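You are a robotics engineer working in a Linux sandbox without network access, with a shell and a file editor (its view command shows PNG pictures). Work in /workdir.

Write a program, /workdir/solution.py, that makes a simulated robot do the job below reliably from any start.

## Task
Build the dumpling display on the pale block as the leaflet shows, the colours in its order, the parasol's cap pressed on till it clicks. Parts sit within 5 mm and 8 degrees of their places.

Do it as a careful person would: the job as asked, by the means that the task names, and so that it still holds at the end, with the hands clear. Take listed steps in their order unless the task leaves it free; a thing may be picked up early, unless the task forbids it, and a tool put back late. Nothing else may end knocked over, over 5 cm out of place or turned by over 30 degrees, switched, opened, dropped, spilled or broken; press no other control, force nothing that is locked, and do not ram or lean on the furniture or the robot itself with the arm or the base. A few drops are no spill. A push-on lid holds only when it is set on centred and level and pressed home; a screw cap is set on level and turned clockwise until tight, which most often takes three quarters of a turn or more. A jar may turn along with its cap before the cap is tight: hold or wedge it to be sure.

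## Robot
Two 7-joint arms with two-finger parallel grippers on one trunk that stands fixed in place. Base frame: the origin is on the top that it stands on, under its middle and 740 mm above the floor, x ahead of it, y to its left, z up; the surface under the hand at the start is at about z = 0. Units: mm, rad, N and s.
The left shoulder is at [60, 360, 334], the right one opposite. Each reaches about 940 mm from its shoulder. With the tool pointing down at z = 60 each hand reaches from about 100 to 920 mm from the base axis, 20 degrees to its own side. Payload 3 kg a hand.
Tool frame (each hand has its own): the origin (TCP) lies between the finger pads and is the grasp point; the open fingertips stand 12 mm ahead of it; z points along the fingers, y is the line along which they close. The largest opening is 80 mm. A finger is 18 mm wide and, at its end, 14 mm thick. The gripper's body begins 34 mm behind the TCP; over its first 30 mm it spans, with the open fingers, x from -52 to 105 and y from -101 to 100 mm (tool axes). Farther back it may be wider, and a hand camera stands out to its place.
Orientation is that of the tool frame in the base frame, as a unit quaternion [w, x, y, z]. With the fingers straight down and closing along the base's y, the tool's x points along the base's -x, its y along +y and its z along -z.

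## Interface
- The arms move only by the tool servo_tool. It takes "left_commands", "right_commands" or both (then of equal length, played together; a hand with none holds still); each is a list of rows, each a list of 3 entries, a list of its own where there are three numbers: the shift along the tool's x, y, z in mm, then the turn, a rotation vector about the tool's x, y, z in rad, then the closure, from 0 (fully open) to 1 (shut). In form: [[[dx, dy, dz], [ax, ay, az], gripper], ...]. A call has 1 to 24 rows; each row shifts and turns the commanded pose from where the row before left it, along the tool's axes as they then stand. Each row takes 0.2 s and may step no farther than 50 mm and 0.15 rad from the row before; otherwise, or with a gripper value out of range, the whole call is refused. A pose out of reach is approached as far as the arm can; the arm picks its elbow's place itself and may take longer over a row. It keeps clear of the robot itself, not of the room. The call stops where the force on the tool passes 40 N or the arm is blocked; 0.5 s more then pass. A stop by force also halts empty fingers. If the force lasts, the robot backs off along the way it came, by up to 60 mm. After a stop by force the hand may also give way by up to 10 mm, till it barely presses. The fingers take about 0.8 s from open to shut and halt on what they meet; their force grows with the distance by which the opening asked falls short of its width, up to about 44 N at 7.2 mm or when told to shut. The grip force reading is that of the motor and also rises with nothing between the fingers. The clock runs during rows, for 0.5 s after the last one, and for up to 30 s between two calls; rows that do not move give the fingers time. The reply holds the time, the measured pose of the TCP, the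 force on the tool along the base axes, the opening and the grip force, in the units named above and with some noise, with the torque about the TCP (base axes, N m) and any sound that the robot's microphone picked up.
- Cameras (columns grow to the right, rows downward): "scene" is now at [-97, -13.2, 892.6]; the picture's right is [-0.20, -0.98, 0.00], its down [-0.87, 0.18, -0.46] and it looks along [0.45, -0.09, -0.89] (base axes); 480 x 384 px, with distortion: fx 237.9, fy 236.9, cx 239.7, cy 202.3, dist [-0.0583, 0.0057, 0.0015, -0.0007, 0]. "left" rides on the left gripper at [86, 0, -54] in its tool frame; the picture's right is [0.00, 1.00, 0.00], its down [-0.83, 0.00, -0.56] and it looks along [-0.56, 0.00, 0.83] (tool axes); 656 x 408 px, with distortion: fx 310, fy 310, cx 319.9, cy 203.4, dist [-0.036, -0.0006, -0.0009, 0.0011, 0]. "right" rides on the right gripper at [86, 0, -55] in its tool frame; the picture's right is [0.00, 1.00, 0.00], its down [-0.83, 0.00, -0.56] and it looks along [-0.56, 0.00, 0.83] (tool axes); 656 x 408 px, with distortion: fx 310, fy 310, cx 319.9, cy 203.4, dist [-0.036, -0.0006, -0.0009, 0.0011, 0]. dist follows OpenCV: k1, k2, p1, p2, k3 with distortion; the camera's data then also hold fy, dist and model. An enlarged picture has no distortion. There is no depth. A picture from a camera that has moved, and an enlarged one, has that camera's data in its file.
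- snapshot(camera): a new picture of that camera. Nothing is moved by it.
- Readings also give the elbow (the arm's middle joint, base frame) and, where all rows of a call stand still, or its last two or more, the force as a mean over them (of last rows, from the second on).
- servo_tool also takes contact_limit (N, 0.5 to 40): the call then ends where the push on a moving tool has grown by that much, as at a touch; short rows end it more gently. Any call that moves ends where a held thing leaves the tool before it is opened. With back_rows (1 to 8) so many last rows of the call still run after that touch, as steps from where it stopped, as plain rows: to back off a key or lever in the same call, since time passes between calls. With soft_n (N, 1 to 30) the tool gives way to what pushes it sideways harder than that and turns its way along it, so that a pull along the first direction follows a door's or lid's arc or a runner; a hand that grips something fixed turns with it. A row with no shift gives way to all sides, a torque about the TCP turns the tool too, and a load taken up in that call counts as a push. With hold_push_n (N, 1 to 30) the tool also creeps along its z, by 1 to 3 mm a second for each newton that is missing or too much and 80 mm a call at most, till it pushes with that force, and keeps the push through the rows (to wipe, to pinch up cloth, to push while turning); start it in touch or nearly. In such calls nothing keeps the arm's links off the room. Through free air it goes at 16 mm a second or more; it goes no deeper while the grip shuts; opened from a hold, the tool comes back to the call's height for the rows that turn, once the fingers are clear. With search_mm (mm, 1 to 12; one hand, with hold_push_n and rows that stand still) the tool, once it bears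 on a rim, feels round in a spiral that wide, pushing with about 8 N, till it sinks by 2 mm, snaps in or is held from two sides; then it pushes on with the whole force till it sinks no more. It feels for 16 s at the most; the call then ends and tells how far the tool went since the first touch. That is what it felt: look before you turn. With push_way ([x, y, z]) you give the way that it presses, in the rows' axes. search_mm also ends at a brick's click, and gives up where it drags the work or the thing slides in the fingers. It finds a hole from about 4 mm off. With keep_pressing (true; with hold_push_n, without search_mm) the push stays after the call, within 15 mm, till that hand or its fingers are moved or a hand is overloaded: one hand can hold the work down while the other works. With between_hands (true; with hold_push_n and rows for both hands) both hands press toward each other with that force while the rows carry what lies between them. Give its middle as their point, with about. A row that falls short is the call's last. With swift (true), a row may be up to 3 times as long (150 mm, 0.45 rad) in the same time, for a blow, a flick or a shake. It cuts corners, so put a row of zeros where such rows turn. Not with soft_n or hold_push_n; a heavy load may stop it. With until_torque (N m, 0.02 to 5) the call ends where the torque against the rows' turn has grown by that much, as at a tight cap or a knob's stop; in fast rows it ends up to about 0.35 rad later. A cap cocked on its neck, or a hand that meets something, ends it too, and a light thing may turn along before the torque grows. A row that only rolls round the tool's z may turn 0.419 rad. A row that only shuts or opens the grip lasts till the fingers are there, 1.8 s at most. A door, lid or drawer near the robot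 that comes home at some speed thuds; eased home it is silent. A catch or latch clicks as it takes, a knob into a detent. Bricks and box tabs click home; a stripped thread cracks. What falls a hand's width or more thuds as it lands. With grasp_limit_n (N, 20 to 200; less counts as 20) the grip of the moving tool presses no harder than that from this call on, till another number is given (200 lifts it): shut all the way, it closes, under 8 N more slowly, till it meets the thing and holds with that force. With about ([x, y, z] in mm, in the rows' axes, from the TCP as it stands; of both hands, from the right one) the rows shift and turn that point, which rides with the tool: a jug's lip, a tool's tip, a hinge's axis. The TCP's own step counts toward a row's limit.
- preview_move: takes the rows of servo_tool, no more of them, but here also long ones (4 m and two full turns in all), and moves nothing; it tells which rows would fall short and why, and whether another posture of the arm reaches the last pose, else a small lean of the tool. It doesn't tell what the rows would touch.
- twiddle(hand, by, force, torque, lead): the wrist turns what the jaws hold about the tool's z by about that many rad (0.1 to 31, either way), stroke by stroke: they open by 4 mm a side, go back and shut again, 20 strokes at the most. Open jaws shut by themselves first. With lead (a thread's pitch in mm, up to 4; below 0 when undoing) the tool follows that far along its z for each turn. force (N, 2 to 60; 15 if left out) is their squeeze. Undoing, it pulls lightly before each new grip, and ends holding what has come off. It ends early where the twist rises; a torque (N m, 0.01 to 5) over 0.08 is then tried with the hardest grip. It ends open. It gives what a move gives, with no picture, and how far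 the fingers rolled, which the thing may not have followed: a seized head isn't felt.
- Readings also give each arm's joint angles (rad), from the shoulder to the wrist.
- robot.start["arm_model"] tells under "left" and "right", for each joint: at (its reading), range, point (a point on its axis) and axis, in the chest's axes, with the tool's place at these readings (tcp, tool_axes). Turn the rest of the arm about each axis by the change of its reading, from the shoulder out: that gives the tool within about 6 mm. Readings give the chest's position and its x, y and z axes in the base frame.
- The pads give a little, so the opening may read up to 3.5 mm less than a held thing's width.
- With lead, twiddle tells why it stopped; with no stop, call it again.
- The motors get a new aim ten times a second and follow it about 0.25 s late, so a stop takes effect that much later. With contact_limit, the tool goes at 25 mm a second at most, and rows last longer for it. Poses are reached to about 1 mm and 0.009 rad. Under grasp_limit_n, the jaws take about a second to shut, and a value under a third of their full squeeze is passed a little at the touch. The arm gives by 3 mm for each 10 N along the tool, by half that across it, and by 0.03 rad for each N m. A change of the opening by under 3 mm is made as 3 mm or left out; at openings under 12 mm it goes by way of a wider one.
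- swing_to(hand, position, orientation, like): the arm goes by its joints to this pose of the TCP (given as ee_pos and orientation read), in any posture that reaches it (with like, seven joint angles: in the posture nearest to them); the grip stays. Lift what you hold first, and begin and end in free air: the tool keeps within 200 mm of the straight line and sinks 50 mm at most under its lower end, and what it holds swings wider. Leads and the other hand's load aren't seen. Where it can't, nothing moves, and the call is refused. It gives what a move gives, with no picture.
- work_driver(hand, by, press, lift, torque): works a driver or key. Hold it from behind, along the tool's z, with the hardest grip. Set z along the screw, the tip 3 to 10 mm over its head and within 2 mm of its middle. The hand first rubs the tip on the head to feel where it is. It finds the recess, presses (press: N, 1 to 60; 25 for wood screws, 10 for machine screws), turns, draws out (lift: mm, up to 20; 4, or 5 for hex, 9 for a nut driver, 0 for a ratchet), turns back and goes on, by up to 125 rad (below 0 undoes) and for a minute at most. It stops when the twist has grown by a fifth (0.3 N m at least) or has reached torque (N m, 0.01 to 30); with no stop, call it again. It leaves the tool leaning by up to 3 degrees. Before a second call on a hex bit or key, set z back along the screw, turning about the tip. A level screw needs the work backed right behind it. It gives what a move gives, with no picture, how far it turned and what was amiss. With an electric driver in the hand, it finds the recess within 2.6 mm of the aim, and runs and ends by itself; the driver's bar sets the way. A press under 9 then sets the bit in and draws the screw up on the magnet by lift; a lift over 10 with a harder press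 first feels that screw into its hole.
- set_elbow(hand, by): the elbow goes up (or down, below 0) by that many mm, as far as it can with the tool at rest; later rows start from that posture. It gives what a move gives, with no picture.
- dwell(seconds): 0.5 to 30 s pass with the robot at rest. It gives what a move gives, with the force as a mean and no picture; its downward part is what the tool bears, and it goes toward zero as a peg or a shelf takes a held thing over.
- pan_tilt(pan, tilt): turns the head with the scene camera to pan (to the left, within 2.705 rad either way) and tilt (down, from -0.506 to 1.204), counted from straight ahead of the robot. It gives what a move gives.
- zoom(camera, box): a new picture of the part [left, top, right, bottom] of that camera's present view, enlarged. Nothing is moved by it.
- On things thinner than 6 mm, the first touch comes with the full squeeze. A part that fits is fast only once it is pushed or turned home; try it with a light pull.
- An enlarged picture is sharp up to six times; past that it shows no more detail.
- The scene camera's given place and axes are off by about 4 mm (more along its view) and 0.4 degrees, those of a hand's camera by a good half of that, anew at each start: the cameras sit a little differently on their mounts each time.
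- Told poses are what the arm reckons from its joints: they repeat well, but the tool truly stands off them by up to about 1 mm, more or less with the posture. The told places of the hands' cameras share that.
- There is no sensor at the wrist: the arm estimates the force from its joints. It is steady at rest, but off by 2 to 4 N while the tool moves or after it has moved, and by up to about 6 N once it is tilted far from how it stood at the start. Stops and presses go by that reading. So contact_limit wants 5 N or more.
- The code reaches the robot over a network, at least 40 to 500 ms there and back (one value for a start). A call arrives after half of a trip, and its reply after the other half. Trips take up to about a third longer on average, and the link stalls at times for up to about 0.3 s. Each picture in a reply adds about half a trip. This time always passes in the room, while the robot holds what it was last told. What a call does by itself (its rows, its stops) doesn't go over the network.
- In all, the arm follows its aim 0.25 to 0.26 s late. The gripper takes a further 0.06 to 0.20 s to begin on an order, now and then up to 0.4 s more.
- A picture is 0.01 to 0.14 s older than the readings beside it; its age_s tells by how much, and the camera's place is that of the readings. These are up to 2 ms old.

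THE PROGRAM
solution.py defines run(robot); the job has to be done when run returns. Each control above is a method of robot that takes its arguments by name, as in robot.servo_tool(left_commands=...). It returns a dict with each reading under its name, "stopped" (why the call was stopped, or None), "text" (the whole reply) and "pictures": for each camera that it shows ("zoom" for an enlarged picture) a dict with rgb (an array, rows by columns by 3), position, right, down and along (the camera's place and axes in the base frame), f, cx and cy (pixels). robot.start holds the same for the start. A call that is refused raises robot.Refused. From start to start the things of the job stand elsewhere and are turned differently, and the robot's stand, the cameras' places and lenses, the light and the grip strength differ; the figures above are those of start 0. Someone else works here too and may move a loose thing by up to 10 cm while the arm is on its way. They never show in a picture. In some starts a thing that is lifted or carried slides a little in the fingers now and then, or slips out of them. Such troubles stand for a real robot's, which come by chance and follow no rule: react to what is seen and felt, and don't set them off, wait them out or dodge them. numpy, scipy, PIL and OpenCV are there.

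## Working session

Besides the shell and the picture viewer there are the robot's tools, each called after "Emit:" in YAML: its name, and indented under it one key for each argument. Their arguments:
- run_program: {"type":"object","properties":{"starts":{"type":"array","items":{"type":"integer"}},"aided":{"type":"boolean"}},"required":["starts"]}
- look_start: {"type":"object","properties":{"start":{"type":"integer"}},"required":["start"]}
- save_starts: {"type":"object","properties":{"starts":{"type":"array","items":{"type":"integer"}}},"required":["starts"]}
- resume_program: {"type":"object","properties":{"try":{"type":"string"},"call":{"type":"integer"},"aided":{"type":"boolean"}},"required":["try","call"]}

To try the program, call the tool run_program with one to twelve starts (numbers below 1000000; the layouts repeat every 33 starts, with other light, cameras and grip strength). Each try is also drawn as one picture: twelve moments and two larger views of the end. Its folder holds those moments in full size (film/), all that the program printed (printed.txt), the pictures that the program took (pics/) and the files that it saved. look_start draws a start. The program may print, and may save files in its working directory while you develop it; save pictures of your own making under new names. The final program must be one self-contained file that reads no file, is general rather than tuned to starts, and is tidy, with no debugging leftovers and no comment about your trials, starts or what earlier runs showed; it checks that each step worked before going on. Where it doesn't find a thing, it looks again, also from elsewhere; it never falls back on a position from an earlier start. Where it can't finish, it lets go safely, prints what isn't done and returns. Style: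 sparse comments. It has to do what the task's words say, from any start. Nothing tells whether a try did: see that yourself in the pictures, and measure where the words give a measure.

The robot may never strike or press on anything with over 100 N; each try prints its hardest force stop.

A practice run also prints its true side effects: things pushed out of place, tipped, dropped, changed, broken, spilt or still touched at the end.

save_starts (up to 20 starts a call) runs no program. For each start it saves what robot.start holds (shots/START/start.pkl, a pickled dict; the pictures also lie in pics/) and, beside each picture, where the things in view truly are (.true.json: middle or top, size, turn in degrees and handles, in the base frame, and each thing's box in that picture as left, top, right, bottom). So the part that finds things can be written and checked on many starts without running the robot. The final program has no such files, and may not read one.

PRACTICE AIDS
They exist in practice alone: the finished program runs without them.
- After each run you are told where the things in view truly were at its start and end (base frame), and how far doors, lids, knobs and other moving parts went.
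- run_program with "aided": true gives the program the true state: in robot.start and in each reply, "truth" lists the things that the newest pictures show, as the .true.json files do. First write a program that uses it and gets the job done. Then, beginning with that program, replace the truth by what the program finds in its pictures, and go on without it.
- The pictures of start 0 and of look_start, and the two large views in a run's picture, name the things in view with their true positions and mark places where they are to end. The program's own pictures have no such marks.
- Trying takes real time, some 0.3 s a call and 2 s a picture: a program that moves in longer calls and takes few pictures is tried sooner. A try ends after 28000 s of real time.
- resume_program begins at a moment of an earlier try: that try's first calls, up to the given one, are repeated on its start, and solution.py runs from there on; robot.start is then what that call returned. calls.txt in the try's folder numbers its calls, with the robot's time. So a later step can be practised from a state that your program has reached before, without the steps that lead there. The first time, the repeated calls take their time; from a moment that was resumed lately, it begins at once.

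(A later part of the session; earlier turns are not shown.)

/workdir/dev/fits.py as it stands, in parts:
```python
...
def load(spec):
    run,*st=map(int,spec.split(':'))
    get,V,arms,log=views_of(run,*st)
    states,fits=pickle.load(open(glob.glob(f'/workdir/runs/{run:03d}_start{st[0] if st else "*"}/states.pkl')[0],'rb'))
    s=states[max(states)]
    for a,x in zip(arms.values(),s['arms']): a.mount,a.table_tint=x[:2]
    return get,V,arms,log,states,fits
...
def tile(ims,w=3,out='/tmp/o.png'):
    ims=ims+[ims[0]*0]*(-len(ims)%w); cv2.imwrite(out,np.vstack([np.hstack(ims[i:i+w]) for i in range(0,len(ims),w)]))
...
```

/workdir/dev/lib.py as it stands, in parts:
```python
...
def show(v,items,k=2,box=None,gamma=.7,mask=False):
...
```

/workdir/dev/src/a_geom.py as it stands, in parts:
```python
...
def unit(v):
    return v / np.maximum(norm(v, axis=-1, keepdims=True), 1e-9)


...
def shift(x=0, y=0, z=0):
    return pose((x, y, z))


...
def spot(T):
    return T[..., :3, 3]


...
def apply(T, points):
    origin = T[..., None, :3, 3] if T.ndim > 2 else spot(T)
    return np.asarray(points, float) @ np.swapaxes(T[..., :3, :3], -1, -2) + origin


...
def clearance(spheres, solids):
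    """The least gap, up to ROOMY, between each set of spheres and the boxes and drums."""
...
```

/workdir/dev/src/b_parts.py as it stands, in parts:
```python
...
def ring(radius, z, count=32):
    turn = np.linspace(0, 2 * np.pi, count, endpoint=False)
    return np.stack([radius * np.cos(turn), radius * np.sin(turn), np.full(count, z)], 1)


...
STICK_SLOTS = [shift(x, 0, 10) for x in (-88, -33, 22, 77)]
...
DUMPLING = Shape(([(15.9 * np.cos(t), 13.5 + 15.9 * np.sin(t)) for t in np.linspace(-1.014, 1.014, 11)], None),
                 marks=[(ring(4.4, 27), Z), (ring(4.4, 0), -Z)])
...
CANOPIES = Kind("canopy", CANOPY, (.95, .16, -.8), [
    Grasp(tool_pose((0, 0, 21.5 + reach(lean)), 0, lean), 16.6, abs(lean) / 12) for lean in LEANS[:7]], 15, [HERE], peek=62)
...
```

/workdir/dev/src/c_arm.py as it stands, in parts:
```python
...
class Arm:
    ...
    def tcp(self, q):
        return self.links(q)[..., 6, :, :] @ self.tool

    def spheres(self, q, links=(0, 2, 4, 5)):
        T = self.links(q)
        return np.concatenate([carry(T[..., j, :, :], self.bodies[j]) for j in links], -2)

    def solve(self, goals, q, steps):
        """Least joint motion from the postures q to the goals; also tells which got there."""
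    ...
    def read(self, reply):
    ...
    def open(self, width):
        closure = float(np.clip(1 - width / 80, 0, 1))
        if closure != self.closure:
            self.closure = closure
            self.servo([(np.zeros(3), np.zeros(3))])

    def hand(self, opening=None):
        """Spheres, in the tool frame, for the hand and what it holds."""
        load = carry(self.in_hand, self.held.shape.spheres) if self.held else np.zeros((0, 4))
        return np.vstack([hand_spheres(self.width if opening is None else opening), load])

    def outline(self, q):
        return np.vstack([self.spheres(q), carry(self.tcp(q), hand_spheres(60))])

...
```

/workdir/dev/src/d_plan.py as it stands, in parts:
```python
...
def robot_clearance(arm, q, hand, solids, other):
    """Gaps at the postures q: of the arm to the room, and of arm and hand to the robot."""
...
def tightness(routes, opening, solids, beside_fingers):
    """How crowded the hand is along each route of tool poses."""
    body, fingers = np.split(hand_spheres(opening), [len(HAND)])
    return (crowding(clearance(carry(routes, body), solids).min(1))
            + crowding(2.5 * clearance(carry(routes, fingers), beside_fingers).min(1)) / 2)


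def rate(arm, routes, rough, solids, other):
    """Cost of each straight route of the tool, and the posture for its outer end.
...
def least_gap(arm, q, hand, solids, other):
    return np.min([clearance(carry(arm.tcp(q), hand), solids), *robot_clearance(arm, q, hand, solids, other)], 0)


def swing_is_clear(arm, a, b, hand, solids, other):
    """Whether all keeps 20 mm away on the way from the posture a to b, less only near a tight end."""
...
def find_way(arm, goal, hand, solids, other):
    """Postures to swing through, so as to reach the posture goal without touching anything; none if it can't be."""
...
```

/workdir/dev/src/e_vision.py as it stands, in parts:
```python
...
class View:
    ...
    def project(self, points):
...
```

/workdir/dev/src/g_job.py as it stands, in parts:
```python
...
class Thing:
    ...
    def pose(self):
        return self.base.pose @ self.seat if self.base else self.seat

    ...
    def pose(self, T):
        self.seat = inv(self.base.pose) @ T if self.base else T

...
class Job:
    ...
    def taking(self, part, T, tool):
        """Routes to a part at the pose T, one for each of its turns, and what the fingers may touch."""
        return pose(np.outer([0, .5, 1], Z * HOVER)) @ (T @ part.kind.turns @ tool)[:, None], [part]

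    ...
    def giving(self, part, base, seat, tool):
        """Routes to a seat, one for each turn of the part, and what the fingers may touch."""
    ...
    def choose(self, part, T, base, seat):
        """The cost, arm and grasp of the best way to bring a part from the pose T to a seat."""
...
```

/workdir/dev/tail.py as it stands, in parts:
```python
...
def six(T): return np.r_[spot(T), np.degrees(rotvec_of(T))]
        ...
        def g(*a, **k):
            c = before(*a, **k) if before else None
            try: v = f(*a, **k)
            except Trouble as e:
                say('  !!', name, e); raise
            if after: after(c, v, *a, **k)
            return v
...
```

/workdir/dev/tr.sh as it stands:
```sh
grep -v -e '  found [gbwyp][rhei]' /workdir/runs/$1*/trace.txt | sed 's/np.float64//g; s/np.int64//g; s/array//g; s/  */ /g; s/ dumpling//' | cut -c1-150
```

```bash
cd /workdir; cat dev/fake.py | head -60; dev/tr.sh 020 | sed -n '/INSTALL 10 /,/INSTALL 12/p; /INSTALL 16/,$p'
```

```text
import pickle,numpy as np
from scipy.spatial.transform import Rotation
class Fake:
    """kinematic stand-in, to catch coding slips before a real try"""
    class Refused(Exception): pass
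    def __init__(s,S,start):
        s.S=S; s.start=start; s.state=dict(start); s.arms={k:S.Arm(s,k) for k in ('left','right')}
    def put(s,side,T,q):
        x,y,z,w=Rotation.from_matrix(T[:3,:3]).as_quat()
        s.state.update({side+'_ee_pos':T[:3,3].tolist(),side+'_orientation':[w,x,y,z],side+'_joint angles':list(q),'pictures':{}}); s.arms[side].read(s.state)
    def servo_tool(s,**k):
        for side,a in s.arms.items():
            for d,w,g in k.get(side+'_commands',[]):
                T=a.pose@s.S.pose(d,w); q,ok=a.solve(T[None],a.q[None],5)
                if not ok[0] or a.slack(q)[0]<.03: print('FAKE short',side,T[:3,3],q)
                s.state[side+'_gripper_width']=80*(1-g); s.put(side,T,q[0])
        return dict(s.state,pictures={})
    def swing_to(s,hand,position,orientation,like):
        w,x,y,z=orientation; s.put(hand,s.S.pose(position,Rotation.from_quat([x,y,z,w]).as_rotvec()),like); return dict(s.state)
    def snapshot(s,**k): return dict(pictures={})
    zoom=snapshot
233 427s INSTALL 10 white
234 433s take white left [ 1. 0. 17.4 -0. -165. -0. ] at [390.6 304.3 3.9]
236 436s fit white 0.14 d [ 9.4 -0.5 0. ] [0. 0. 0.]
236 436s !! take the white is not where it was
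236 436s SURVEY 1
242 442s fixtures block [308.2 -45.1 -89.8] leaflet [579.9 -38.5 3.8] tray [297.7 305.1 -91. ] rack [366.9 469. -91.2] ((697.8370922876819), (652))
243 442s fit white 0.41 d [ 4.4 17.1 -2.2] [ 0.2 -0.8 -0. ]
244 442s fit white 0.40 d [ 2.7 -11.4 -1.4] [ 1.2 1.2 -0. ]
251 442s found canopy (([142.7, -69.5, 0. ]), ([0., 0., 1.]))
252 442s found cap (([ 389.2, -134.7, 8. ]), ([ 0.9, -0.4, 0. ]))
252 442s take white right [ -0. 0. 21. 0. 180. 0.] at [299.8 263.5 3.9]
256 470s fit white 0.87 d [-0.7 1.4 0.1] [0. 0. 0.]
257 473s slide 9 off [-0.5 -0.2 0.9] F [-0.1, -0.7, 2.1] w 43.2 []
259 477s took w 29.7 inhand [ -0.2 -0.5 21.8 0.5 -179.9 -0.1]
259 477s give white stick
262 480s held d [-0.1 0.9 0.3] [ 0. 0.3 -0.1]
262 480s fit stick 0.77 d [ 1.5 0.8 -0.1] [0.2 0.2 0.1]
263 482s settled [-0.1 0.1 -0.4]
264 485s slide 8 off [-0.5 0.4 -0.1] F [-0.7, -1.9, 2.6] w 29.7 []
267 487s fit white 0.82 d [ 0. 0.2 -0.3] [-0.5 0.4 0. ]
267 487s INSTALL 11 yellow
267 487s take yellow right [ -1.9 0. 20.7 0. 165. 0. ] at [393.1 367.1 4. ]
267 487s !! take no room for the right hand
267 487s SURVEY 1
272 505s fixtures block [308.2 -45.1 -89.8] leaflet [579.7 -38.4 3.7] tray [297.5 305.1 -91.1] rack [368.6 469. -91.5] ((697.8370922876819), (652))
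273 505s fit yellow 0.26 d [ 2.7 15.3 -1.7] [-0.2 0.6 -0. ]
274 505s fit yellow 0.41 d [ 5.2 -9. -0.8] [0.7 0.6 0. ]
280 505s found canopy (([142.4, -69.5, 0. ]), ([0., 0., 1.]))
281 505s found cap (([ 389.2, -134.7, 8. ]), ([ 0.9, -0.4, 0. ]))
281 505s take yellow right [ -1.9 0. 20.7 0. 165. 0. ] at [393. 367.2 4. ]
285 542s fit yellow 0.89 d [-1.1 0.4 0.2] [0. 0. 0.]
286 545s slide 9 off [-0.2 -0. 1.3] F [0.5, -0.2, 3.5] w 43.2 []
288 548s took w 30.4 inhand [ 2.9 0.1 21.1 -0.5 -165. 0.2]
288 548s give yellow stick
290 552s held d [1. 0.1 0.2] [-0. 0.1 0. ]
290 552s fit stick 0.84 d [ 0.3 -0.6 -0. ] [-0.1 0.8 -0. ]
291 554s settled [ 0.6 0.1 -0.2]
292 556s slide 8 off [-0.1 -0.1 0.4] F [0.9, -0.3, 2.3] w 30.4 []
295 558s fit yellow 0.81 d [-1.6 -0.1 0.2] [ 0.2 -0.8 0. ]
295 558s INSTALL 12 pink
359 672s INSTALL 16 sign
359 672s take sign left [ -8. 0. 74. 0. 135. 0.] at [402.4 513.1 18. ]
363 682s fit rack 0.23 d [3. 1.3 0. ] [0. 0. 0.7]
363 682s fit sign 0.28 d [-1. -0.3 0.1] [0.5 0.7 0.6]
363 682s !! take the sign is not where it was
363 682s SURVEY 1
369 690s fixtures block [308.2 -45.1 -89.8] leaflet [579.5 -38.4 3.8] tray [296.8 305. -91. ] rack [ 322. -390.8 -88.8] ((697.8370922876819), (652))
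370 690s fit sign 0.49 d [2.8 0.6 0. ] [-0. 3.2 0.5]
371 690s found canopy (([142.1, -69.6, 0. ]), ([0., 0., 1.]))
372 690s found cap (([ 388.6, -135.8, 8. ]), ([ 0.9, -0.4, 0. ]))
372 690s INSTALL 17 pole
372 690s take pole right [ 0. 0. 168. -0. -165. -0.] at [ 355.6 -437.1 10. ]
375 707s fit rack 0.64 d [ 0.3 -0.1 -0.2] [ 0. 0. -0.4]
375 707s fit pole 0.83 d [-0.2 -0.2 -0.1] [-0.1 -0.2 0. ]
376 710s slide 9 off [-0.4 -0.3 0.1] F [-0.5, -0.7, 3.2] w 26.1 []
378 713s took w 5.3 inhand [-44.1 0.6 162.2 -0.1 164.9 -0.1]
378 713s give pole block
380 715s held d [ 1.2 -0.3 -0.3] [0.1 0.2 0.1]
380 715s fit block 0.94 d [ 1.6 -0.1 0. ] [ 0. 0. -0.1]
381 717s settled [ 0. -0.1 -0.4]
382 720s slide 8 STOP off [0.3 0.3 2.9] F [-1.6, -1.0, 4.2] w 5.3 []
385 722s fit pole 0.81 d [ 0.5 -0. -0.2] [ 2.5 -0.8 -0.1]
385 722s INSTALL 18 canopy
385 722s take canopy right [ 0. 0. 36.4 -0. -150. -0. ] at [142.1 -69.6 0. ]
389 732s fit canopy 0.59 d [-0.2 0.9 0. ] [0. 0. 0.]
390 735s slide 9 off [ 0.3 0.2 -0.5] F [-1.0, -1.7, 0.7] w 36.3 []
392 738s took w 16.2 inhand [-17.8 -0.3 31.1 0.3 149.6 0.3]
392 738s give canopy pole
392 738s !! give no room for the right hand
392 738s give canopy None
394 755s held d [ 1.2 0.4 -0.5] [-0. -0.2 -0.2]
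398 759s settled [-0. -0.4 0.3]
399 761s slide 8 STOP off [ 0.4 -0.2 3.7] F [-0.5, -1.7, 4.3] w 16.2 []
401 763s SURVEY 1
407 768s fixtures block [309.8 -45.2 -89.9] leaflet [579.6 -38.4 3.7] tray [297.1 305.2 -91. ] rack [ 322.7 -390.5 -89.1] ((697.8370922876819), (652))
408 768s fit canopy 0.30 d [-5. -8. 0.8] [1.1 0.1 0. ]
409 768s fit canopy 0.24 d [ 0.5 -4.2 -0.4] [0.2 0.3 0. ]
410 768s found canopy (([142.6, -70.2, 0. ]), ([0., 0., 1.]))
411 768s found cap (([ 388.5, -135.6, 8. ]), ([ 0.9, -0.4, 0. ]))
411 768s take canopy left [ 0. 0. 35.4 0. 165. 0. ] at [142.6 -70.2 0. ]
416 793s fit canopy 0.58 d [ 0.1 1.3 -0.1] [0. 0. 0.]
417 796s slide 9 off [ 0.4 -0.3 0.1] F [-0.6, 0.3, -2.7] w 37.0 []
419 799s took w 16.2 inhand [ 8.8 -0.2 34.4 -0.3 -164.9 0.1]
419 799s give canopy pole
425 810s held d [ 0.1 -0.7 -0.1] [-0.1 0.1 0.1]
425 810s fit pole 0.42 d [0. 0. 0.] [0. 0. 0.]
429 815s settled [-0.1 -0. 0.4]
430 820s slide 8 STOP off [ 1. -1.1 3.4] F [-0.9, 1.3, 0.4] w 16.2 []
433 822s fit canopy 0.58 d [ 0.1 -0.3 0.1] [0.3 0.8 0. ]
433 822s INSTALL 19 cap
434 829s take cap right [ -8.9 0. 14. 0. 120. 0. ] at [ 388.5 -135.6 8. ]
437 833s fit cap 0.86 d [-0.3 -0.3 0. ] [ 0. -0. 0.]
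438 837s slide 9 off [0.8 0.2 0.6] F [0.8, 0.2, 2.0] w 36.0 []
440 839s took w 14.9 inhand [ 7.6 0.2 14.8 0. -119.9 0. ]
440 839s give cap pole
443 846s held d [-0.5 -0.1 0.1] [ 0. 0.3 -0. ]
443 846s fit pole 0.53 d [0.4 0. 0.4] [ 0.5 -0.4 0.3]
447 851s settled [-0.3 -0.4 -0.8]
448 853s slide 8 STOP off [0.5 0.3 3.3] F [0.2, 0.0, 1.5] w 14.9 ['snap']
449 855s slide 20 STOP off [-0. -0.3 15.6] F [0.0, 0.6, 4.3] w 14.9 ['snap']
452 857s fit cap 0.90 d [-1. 0.7 0.6] [-0.3 -0.4 -0. ]
```

```bash
cd /workdir; ls runs/020_start5/film; python3 -c "
import json
d=json.load(open('shots/5/pics/000_scene.true.json')) if __import__('os').path.exists('shots/5/pics/000_scene.true.json') else None
import glob; f=glob.glob('shots/5/**/*.true.json',recursive=True); print(f)
d=json.load(open([x for x in f if 'scene' in x][0]))
for t in (d if isinstance(d,list) else d.get('things',d)): print(t)
" | cut -c1-260; python3 -c "
import cv2; print(cv2.imread('/workdir/runs/020_start5/film.png').shape)"
```

```text
00_0s.png
01_36s.png
02_71s.png
03_131s.png
04_176s.png
05_249s.png
06_315s.png
07_433s.png
08_569s.png
09_690s.png
10_768s.png
11_863s.png
['shots/5/pics/000_scene.true.json', 'shots/5/pics/000_right.true.json', 'shots/5/pics/000_left.true.json']
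{'name': 'bamboo stick', 'centre': [288.0, -326.0, 85.0], 'size': [11.0, 4.0, 150.0], 'yaw': -89.0, 'tilt': 2, 'foot_top_z': [10.0, 160.0], 'box': [316, 169, 329, 187]}
{'name': 'bamboo stick', 'centre': [289.0, -371.0, 85.0], 'size': [11.0, 4.0, 150.0], 'yaw': -89.0, 'tilt': 2, 'foot_top_z': [10.0, 160.0], 'box': [328, 167, 344, 186]}
{'name': 'bamboo stick', 'centre': [290.0, -416.0, 85.0], 'size': [11.0, 4.0, 150.0], 'yaw': -89.0, 'tilt': 2, 'foot_top_z': [10.0, 160.0], 'box': [341, 167, 357, 184]}
{'name': 'bamboo stick', 'centre': [290.0, -461.0, 85.0], 'size': [11.0, 4.0, 150.0], 'yaw': -89.0, 'tilt': 2, 'foot_top_z': [10.0, 160.0], 'box': [353, 165, 371, 183]}
{'name': 'green dumpling', 'centre': [266.0, 245.0, 18.0], 'size': [32.0, 32.0, 27.0], 'yaw': -91.0, 'tilt': 0, 'foot_top_z': [4.0, 31.0], 'box': [149, 204, 159, 213]}
{'name': 'white dumpling', 'centre': [391.0, 304.0, 18.0], 'size': [32.0, 32.0, 27.0], 'yaw': -91.0, 'tilt': 0, 'foot_top_z': [4.0, 31.0], 'box': [134, 174, 143, 182]}
{'name': 'pink dumpling', 'centre': [207.0, 371.0, 18.0], 'size': [32.0, 32.0, 27.0], 'yaw': -91.0, 'tilt': 0, 'foot_top_z': [4.0, 31.0], 'box': [111, 223, 121, 234]}
{'name': 'brown dumpling', 'centre': [328.0, 244.0, 18.0], 'size': [32.0, 32.0, 27.0], 'yaw': -91.0, 'tilt': 0, 'foot_top_z': [4.0, 31.0], 'box': [150, 188, 159, 197]}
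{'name': 'yellow dumpling', 'centre': [268.0, 369.0, 18.0], 'size': [32.0, 32.0, 27.0], 'yaw': -91.0, 'tilt': 0, 'foot_top_z': [4.0, 31.0], 'box': [113, 207, 123, 216]}
{'name': 'green dumpling', 'centre': [330.0, 368.0, 18.0], 'size': [32.0, 32.0, 27.0], 'yaw': -91.0, 'tilt': 0, 'foot_top_z': [4.0, 31.0], 'box': [115, 190, 125, 200]}
{'name': 'green dumpling', 'centre': [205.0, 309.0, 18.0], 'size': [32.0, 32.0, 27.0], 'yaw': -91.0, 'tilt': 0, 'foot_top_z': [4.0, 31.0], 'box': [130, 223, 140, 232]}
{'name': 'white dumpling', 'centre': [329.0, 306.0, 18.0], 'size': [32.0, 32.0, 27.0], 'yaw': -91.0, 'tilt': 0, 'foot_top_z': [4.0, 31.0], 'box': [133, 189, 142, 198]}
{'name': 'pink dumpling', 'centre': [390.0, 242.0, 18.0], 'size': [32.0, 32.0, 27.0], 'yaw': -91.0, 'tilt': 0, 'foot_top_z': [4.0, 31.0], 'box': [151, 173, 160, 181]}
{'name': 'brown dumpling', 'centre': [204.0, 247.0, 18.0], 'size': [32.0, 32.0, 27.0], 'yaw': -91.0, 'tilt': 0, 'foot_top_z': [4.0, 31.0], 'box': [148, 221, 158, 231]}
{'name': 'yellow dumpling', 'centre': [392.0, 366.0, 18.0], 'size': [32.0, 32.0, 27.0], 'yaw': -91.0, 'tilt': 0, 'foot_top_z': [4.0, 31.0], 'box': [116, 175, 126, 183]}
{'name': 'green dumpling', 'centre': [267.0, 307.0, 18.0], 'size': [32.0, 32.0, 27.0], 'yaw': -91.0, 'tilt': 0, 'foot_top_z': [4.0, 31.0], 'box': [131, 205, 141, 214]}
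(1000, 1280, 3)
```

View /workdir/runs/020_start5/film.png

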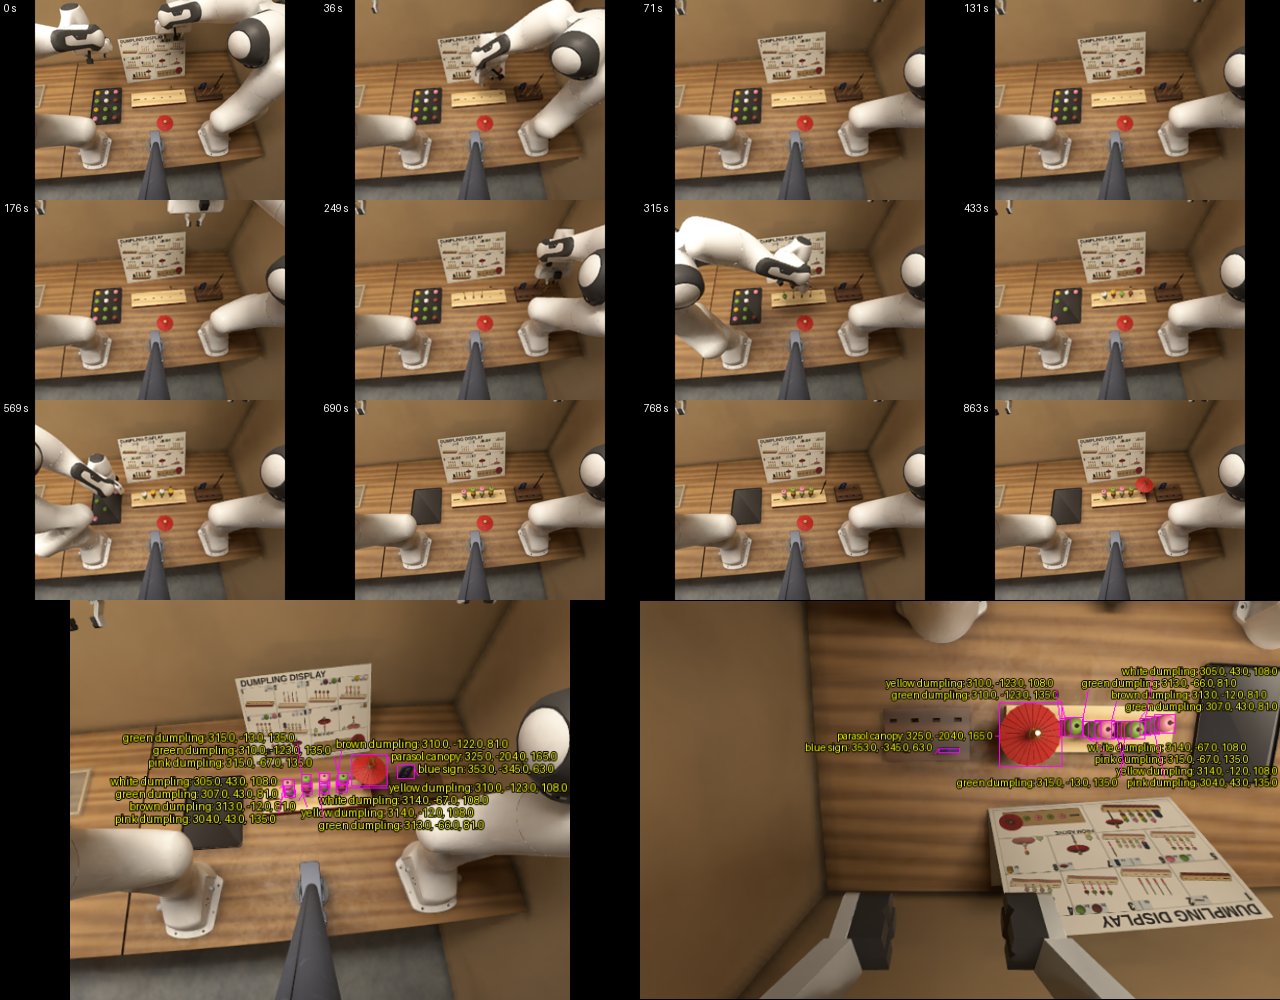

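```bash
cd /workdir; python3 - <<'E'
import json,glob,collections
C=collections.defaultdict(list)
for f in sorted(glob.glob('shots/*/pics/*.true.json')):
    d=json.load(open(f))
    for t in (d if isinstance(d,list) else d['things']):
        if 'dump' not in t['name']: C[t['name']].append((t.get('tilt'),tuple(t.get('size',())),tuple(t.get('foot_top_z',()))))
for k,v in C.items(): print(k,collections.Counter(v).most_common(5))
E
python3 - <<'E'
import sys; sys.path.insert(0,'/workdir')
from dev.fits import *
for run in ('16','20'):
    get,V,arms,log,states,fits=load(run)
    B=[f[3] for f in fits if f[1]=='block'][0]
    rows={k:[] for k in range(4)}
    for c,n,T0,T,s in fits:
        if n=='stick' and s>.45:
            L=inv(B)@T
            if abs(L[1,3])<10 and abs(L[0,3])<120:
                k=int(round((L[0,3]+88)/55)); tip=apply(L,Z*150)-spot(STICK_SLOTS[k])
                rows[k].append(f'{c}:({tip[0]:.1f},{tip[1]:.1f})')
    for k in rows: print(run,k,*rows[k])
E
```

```text
bamboo stick [((2, (11.0, 4.0, 150.0), (10.0, 160.0)), 345)]
blue sign [((0, (40.0, 6.0, 90.0), (18.0, 108.0)), 30)]
parasol pole [((0, (15.0, 15.0, 184.0), (10.0, 194.0)), 18)]
parasol canopy [((0, (106.0, 106.0, 38.0), (0.0, 38.0)), 9)]
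display leaflet [((0, (420.0, 193.0, 265.0), (0.0, 265.0)), 12)]
16 0 65:(0.2,5.0) 119:(2.6,6.3) 271:(0.9,7.3) 437:(0.6,6.4)
16 1 80:(0.6,0.5) 134:(1.4,1.0) 371:(-3.3,3.8) 515:(2.1,3.9)
16 2 95:(0.6,1.1) 208:(3.1,5.2) 386:(3.2,-3.3) 582:(1.6,-3.7)
16 3 109:(0.3,-4.3) 222:(2.3,-2.1) 402:(1.7,-3.5)
20 0 101:(-0.0,-5.4) 154:(0.9,-6.2) 213:(-0.4,-5.9) 305:(-0.9,-5.8)
20 1 115:(0.1,6.1) 169:(-0.9,5.6) 228:(-1.0,4.2) 321:(-0.2,5.4)
20 2 131:(0.2,4.3) 185:(-1.2,3.1) 262:(-1.4,5.2) 340:(-0.7,4.6)
20 3 144:(0.3,-2.4) 199:(-0.3,-2.9) 290:(-0.0,-0.4)
```

```bash
cd /workdir; cat > dev/st.py <<'E'
import sys; sys.path.insert(0,'/workdir')
from dev.fits import *
def job_at(spec,key,call=None):
    run,*st=map(int,spec.split(':'))
    d=glob.glob(f'/workdir/runs/{run:03d}_start{st[0] if st else "*"}')[0]
    s0,log=pickle.load(open(d+'/log.pkl','rb'))[:2]; states,fits=pickle.load(open(d+'/states.pkl','rb'))
    j=Job(Rb(s0)); s=states[key]; T=j.fixtures+j.parts
    for t,(b,seat,done) in zip(T,s['things']): t.base,t.seat,t.done=None if b is None else T[b],seat,done
    for a,x in zip(j.arms,s['arms']): a.mount,a.table_tint,a.parked,a.closure=x
    j.walls,j.room=s['walls'],s['room']
    r=[l[2] for l in log[:call or key] if isinstance(l[2],dict) and 'left_ee_pos' in l[2]][-1]
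    for a in j.arms: a.read(r)
    return j
E
python3 - <<'E'
import sys; sys.path.insert(0,'/workdir')
from dev.st import *
def dbg(j,arm,routes,mates,opening):
    solids,other=j.solids(),j.other(arm); O=other.outline(other.q)
    rough=tightness(routes,opening,solids,j.solids(mates)); cost,P=rate(arm,routes,rough,solids,O)
    print('rough',rough); print('cost',cost); print('now',arm.q,spot(arm.pose),'gap',least_gap(arm,arm.q[None],arm.hand(),solids,O), 'other',spot(other.pose))
    for b in np.argsort(cost)[:5]:
        if np.isfinite(cost[b]): print(b,P[b],'gap',least_gap(arm,P[b][None],arm.hand(),solids,O),[x for x in robot_clearance(arm,P[b][None],arm.hand(),solids,O)],len(find_way(arm,P[b],arm.hand(),solids,O)))
j=job_at('20',267); p=j.parts[11]; c,arm,g=j.choose(p,p.pose,*p.home); print(c,arm.side)
arm.width=g.opening
dbg(j,arm,*j.taking(p,p.pose,g.tool),g.opening)
j=job_at('20',385,392); p=j.canopy; arm=j.arms[1]; g=CANOPIES.grasps[4]; print(six(g.tool))
arm.held,arm.grasp=p,g; arm.in_hand=pose([-17.8,-.3,31.1],np.radians([.3,149.6,.3])); p.seat=None
dbg(j,arm,*j.giving(p,*p.home,inv(arm.in_hand)),g.opening)
E
```

```text
16.102978985217835 right
rough [ inf  inf  inf  inf  inf  inf 9.04  inf  inf  inf  inf  inf  inf  inf  inf  inf  inf  inf  inf  inf  inf  inf  inf  inf]
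cost [ inf  inf  inf  inf  inf  inf 9.97  inf  inf  inf  inf  inf  inf  inf  inf  inf  inf  inf  inf  inf  inf  inf  inf  inf]
now [ 0.82 -0.26  0.02  2.71  0.06  0.7  -0.79] [317.2 -65.8 207.7] gap [30.] other [400. 340. 600.]
6 [ 1.12  1.01  0.01  1.23  0.17  0.68 -0.57] gap [15.02] [array([15.02]), array([84.46])] 0
[   0.      0.     36.39   -0.   -150.     -0.  ]
rough [0. 0. 0. 0. 0. 0. 0. 0. 0. 0. 0. 0. 0. 0. 0. 0. 0. 0. 0. 0. 0. 0. 0. 0.]
cost [ inf  inf 1.56 0.87 0.51 0.4  0.38 0.36 0.34 0.35 0.37 0.39 0.5  0.99 1.94  inf  inf  inf  inf  inf  inf  inf  inf  inf]
now [0.02 0.07 1.1  2.79 0.52 0.75 0.42] [141.6 -68.7  91.1] gap [9.47] other [401.  340.2 599.4]
8 [ 0.51 -0.1   0.01  2.44  0.03  1.3  -0.03] gap [-0.08] [array([30.]), array([220.61])] 0
9 [ 0.6  -0.11  0.    2.45 -0.06  1.29 -0.15] gap [0.04] [array([30.]), array([218.37])] 0
7 [ 0.43 -0.11 -0.    2.45  0.13  1.3   0.1 ] gap [-0.23] [array([30.]), array([218.41])] 0
10 [ 0.67 -0.14  0.01  2.49 -0.16  1.26 -0.28] gap [0.13] [array([30.]), array([211.76])] 0
6 [ 0.32 -0.13  0.03  2.49  0.22  1.27  0.22] gap [-0.4] [array([30.]), array([211.87])] 0
```

```bash
cd /workdir; python3 - <<'E'
import sys; sys.path.insert(0,'/workdir')
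from dev.st import *
j=job_at('20',267); p=j.parts[11]; c,arm,g=j.choose(p,p.pose,*p.home)
arm.width=g.opening
routes,mates=j.taking(p,p.pose,g.tool)
solids,other=j.solids(),j.other(arm); O=other.outline(other.q)
rough=tightness(routes,g.opening,solids,j.solids(mates)); cost,P=rate(arm,routes,rough,solids,O)
b=np.argmin(cost); goal=P[b]; ends=np.array([arm.q,goal]); hand=arm.hand()
for up, inward in itertools.product((50, 110, 190, 280), (0, 1)):
    poses = shift(z=up) @ arm.tcp(ends)
    poses[:, :2, 3] += inward * unit([340, 0] - poses[:, :2, 3]) * up / 2
    q, reached = arm.solve(poses, ends, 12)
    print(up,inward,reached,least_gap(arm,q,hand,solids,O),robot_clearance(arm,q,hand,solids,O), swing_is_clear(arm,q[1],goal,hand,solids,O), swing_is_clear(arm,q[0],q[1],hand,solids,O))
L=arm.spheres(goal[None],(2,4,5))
for s in solids:
    g_=clearance(L,[s])
    if g_<30: print(g_,spot(s[0]),s[1])
for a in j.arms: print(a.side,[ (round(j.choose(p,p.pose,*p.home)[0],1))])
get,V,arms,log,states,fits=load('20')
ims=[]
for c in (425,443,295,452):
    v=get(c); F=[f for f in fits if f[0]==c]; ims.append(cv2.resize(show(v,[(SH.get(n,DUMPLING),T) for _,n,T0,T,s in F],k=1),(656,408)))
tile(ims,2)
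E
```

```text
50 0 [ True  True] [30.   10.47] (array([30.  , 10.47]), array([171.83,  85.98])) True True
50 1 [ True  True] [30.    9.24] (array([30.  ,  9.24]), array([187.78,  90.85])) True True
110 0 [ True  True] [30.    5.91] (array([30.  ,  5.91]), array([192.66,  99.66])) True True
110 1 [ True  True] [30.   10.67] (array([30.  , 10.67]), array([209.89, 103.84])) False True
190 0 [ True  True] [30.    3.59] (array([30.  ,  3.59]), array([224.99,  19.87])) False False
190 1 [ True  True] [30. 30.] (array([30., 30.]), array([156.64,  60.43])) False True
280 0 [ True  True] [ 30.   -67.87] (array([30.  ,  4.26]), array([234.75, -67.87])) True False
280 1 [ True  True] [30.   28.79] (array([30., 30.]), array([112.67,  28.79])) False True
[15.02] [-30.   0. 500.] [100.  65. 500.]
left [np.float64(16.1)]
right [np.float64(16.1)]
```

View /tmp/o.png

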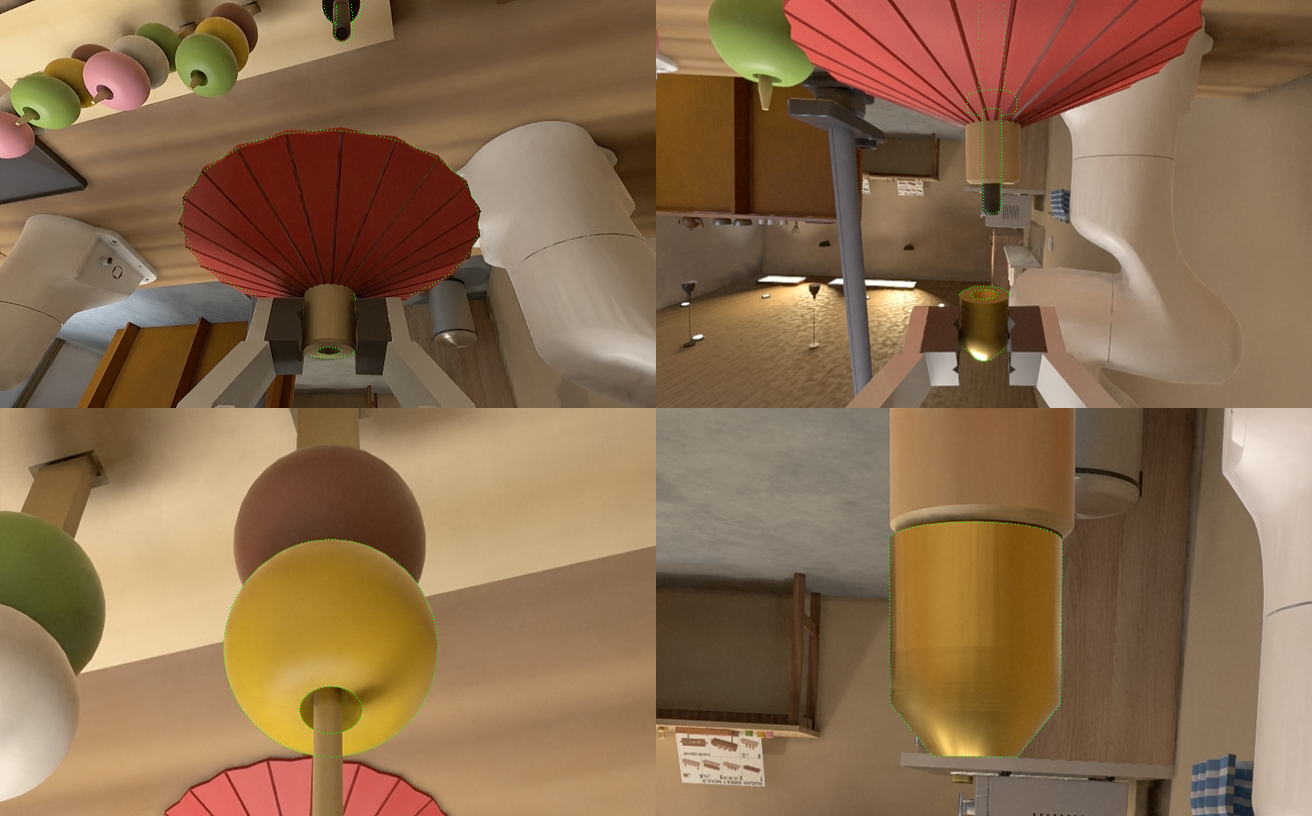

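```bash
cd /workdir; python3 - <<'E'
import sys; sys.path.insert(0,'/workdir')
from dev.st import *
get,V,arms,log,states,fits=load('20')
cs=[f[0] for f in fits if 'dump' in f[1] and f[4]>.6 and f[3][2,3]<10 and f[2][2,3]<10 and f[0]>143 and f[0] in V]
import collections
cnt=collections.Counter(f[0] for f in fits); cs=[c for c in cs if cnt[c]==1][:12]; print(cs)
ims=[]
for c in cs[:8]:
    v=get(c); T=[f for f in fits if f[0]==c][0][3]; u=v.project(apply(T,Z*27)).astype(int); r=int(norm(v.project(apply(T,ring(9,27)))-u,axis=1).max())
    im=(255*(v.rgb[max(0,u[1]-r):u[1]+r,u[0]-r:u[0]+r,::-1]/255.)**.6).astype(np.uint8); ims.append(cv2.resize(im,(300,300),interpolation=cv2.INTER_CUBIC))
tile(ims,4)
E
```

```text
[148, 163, 179, 193, 207, 222, 256, 285, 299, 315, 333, 348]
```

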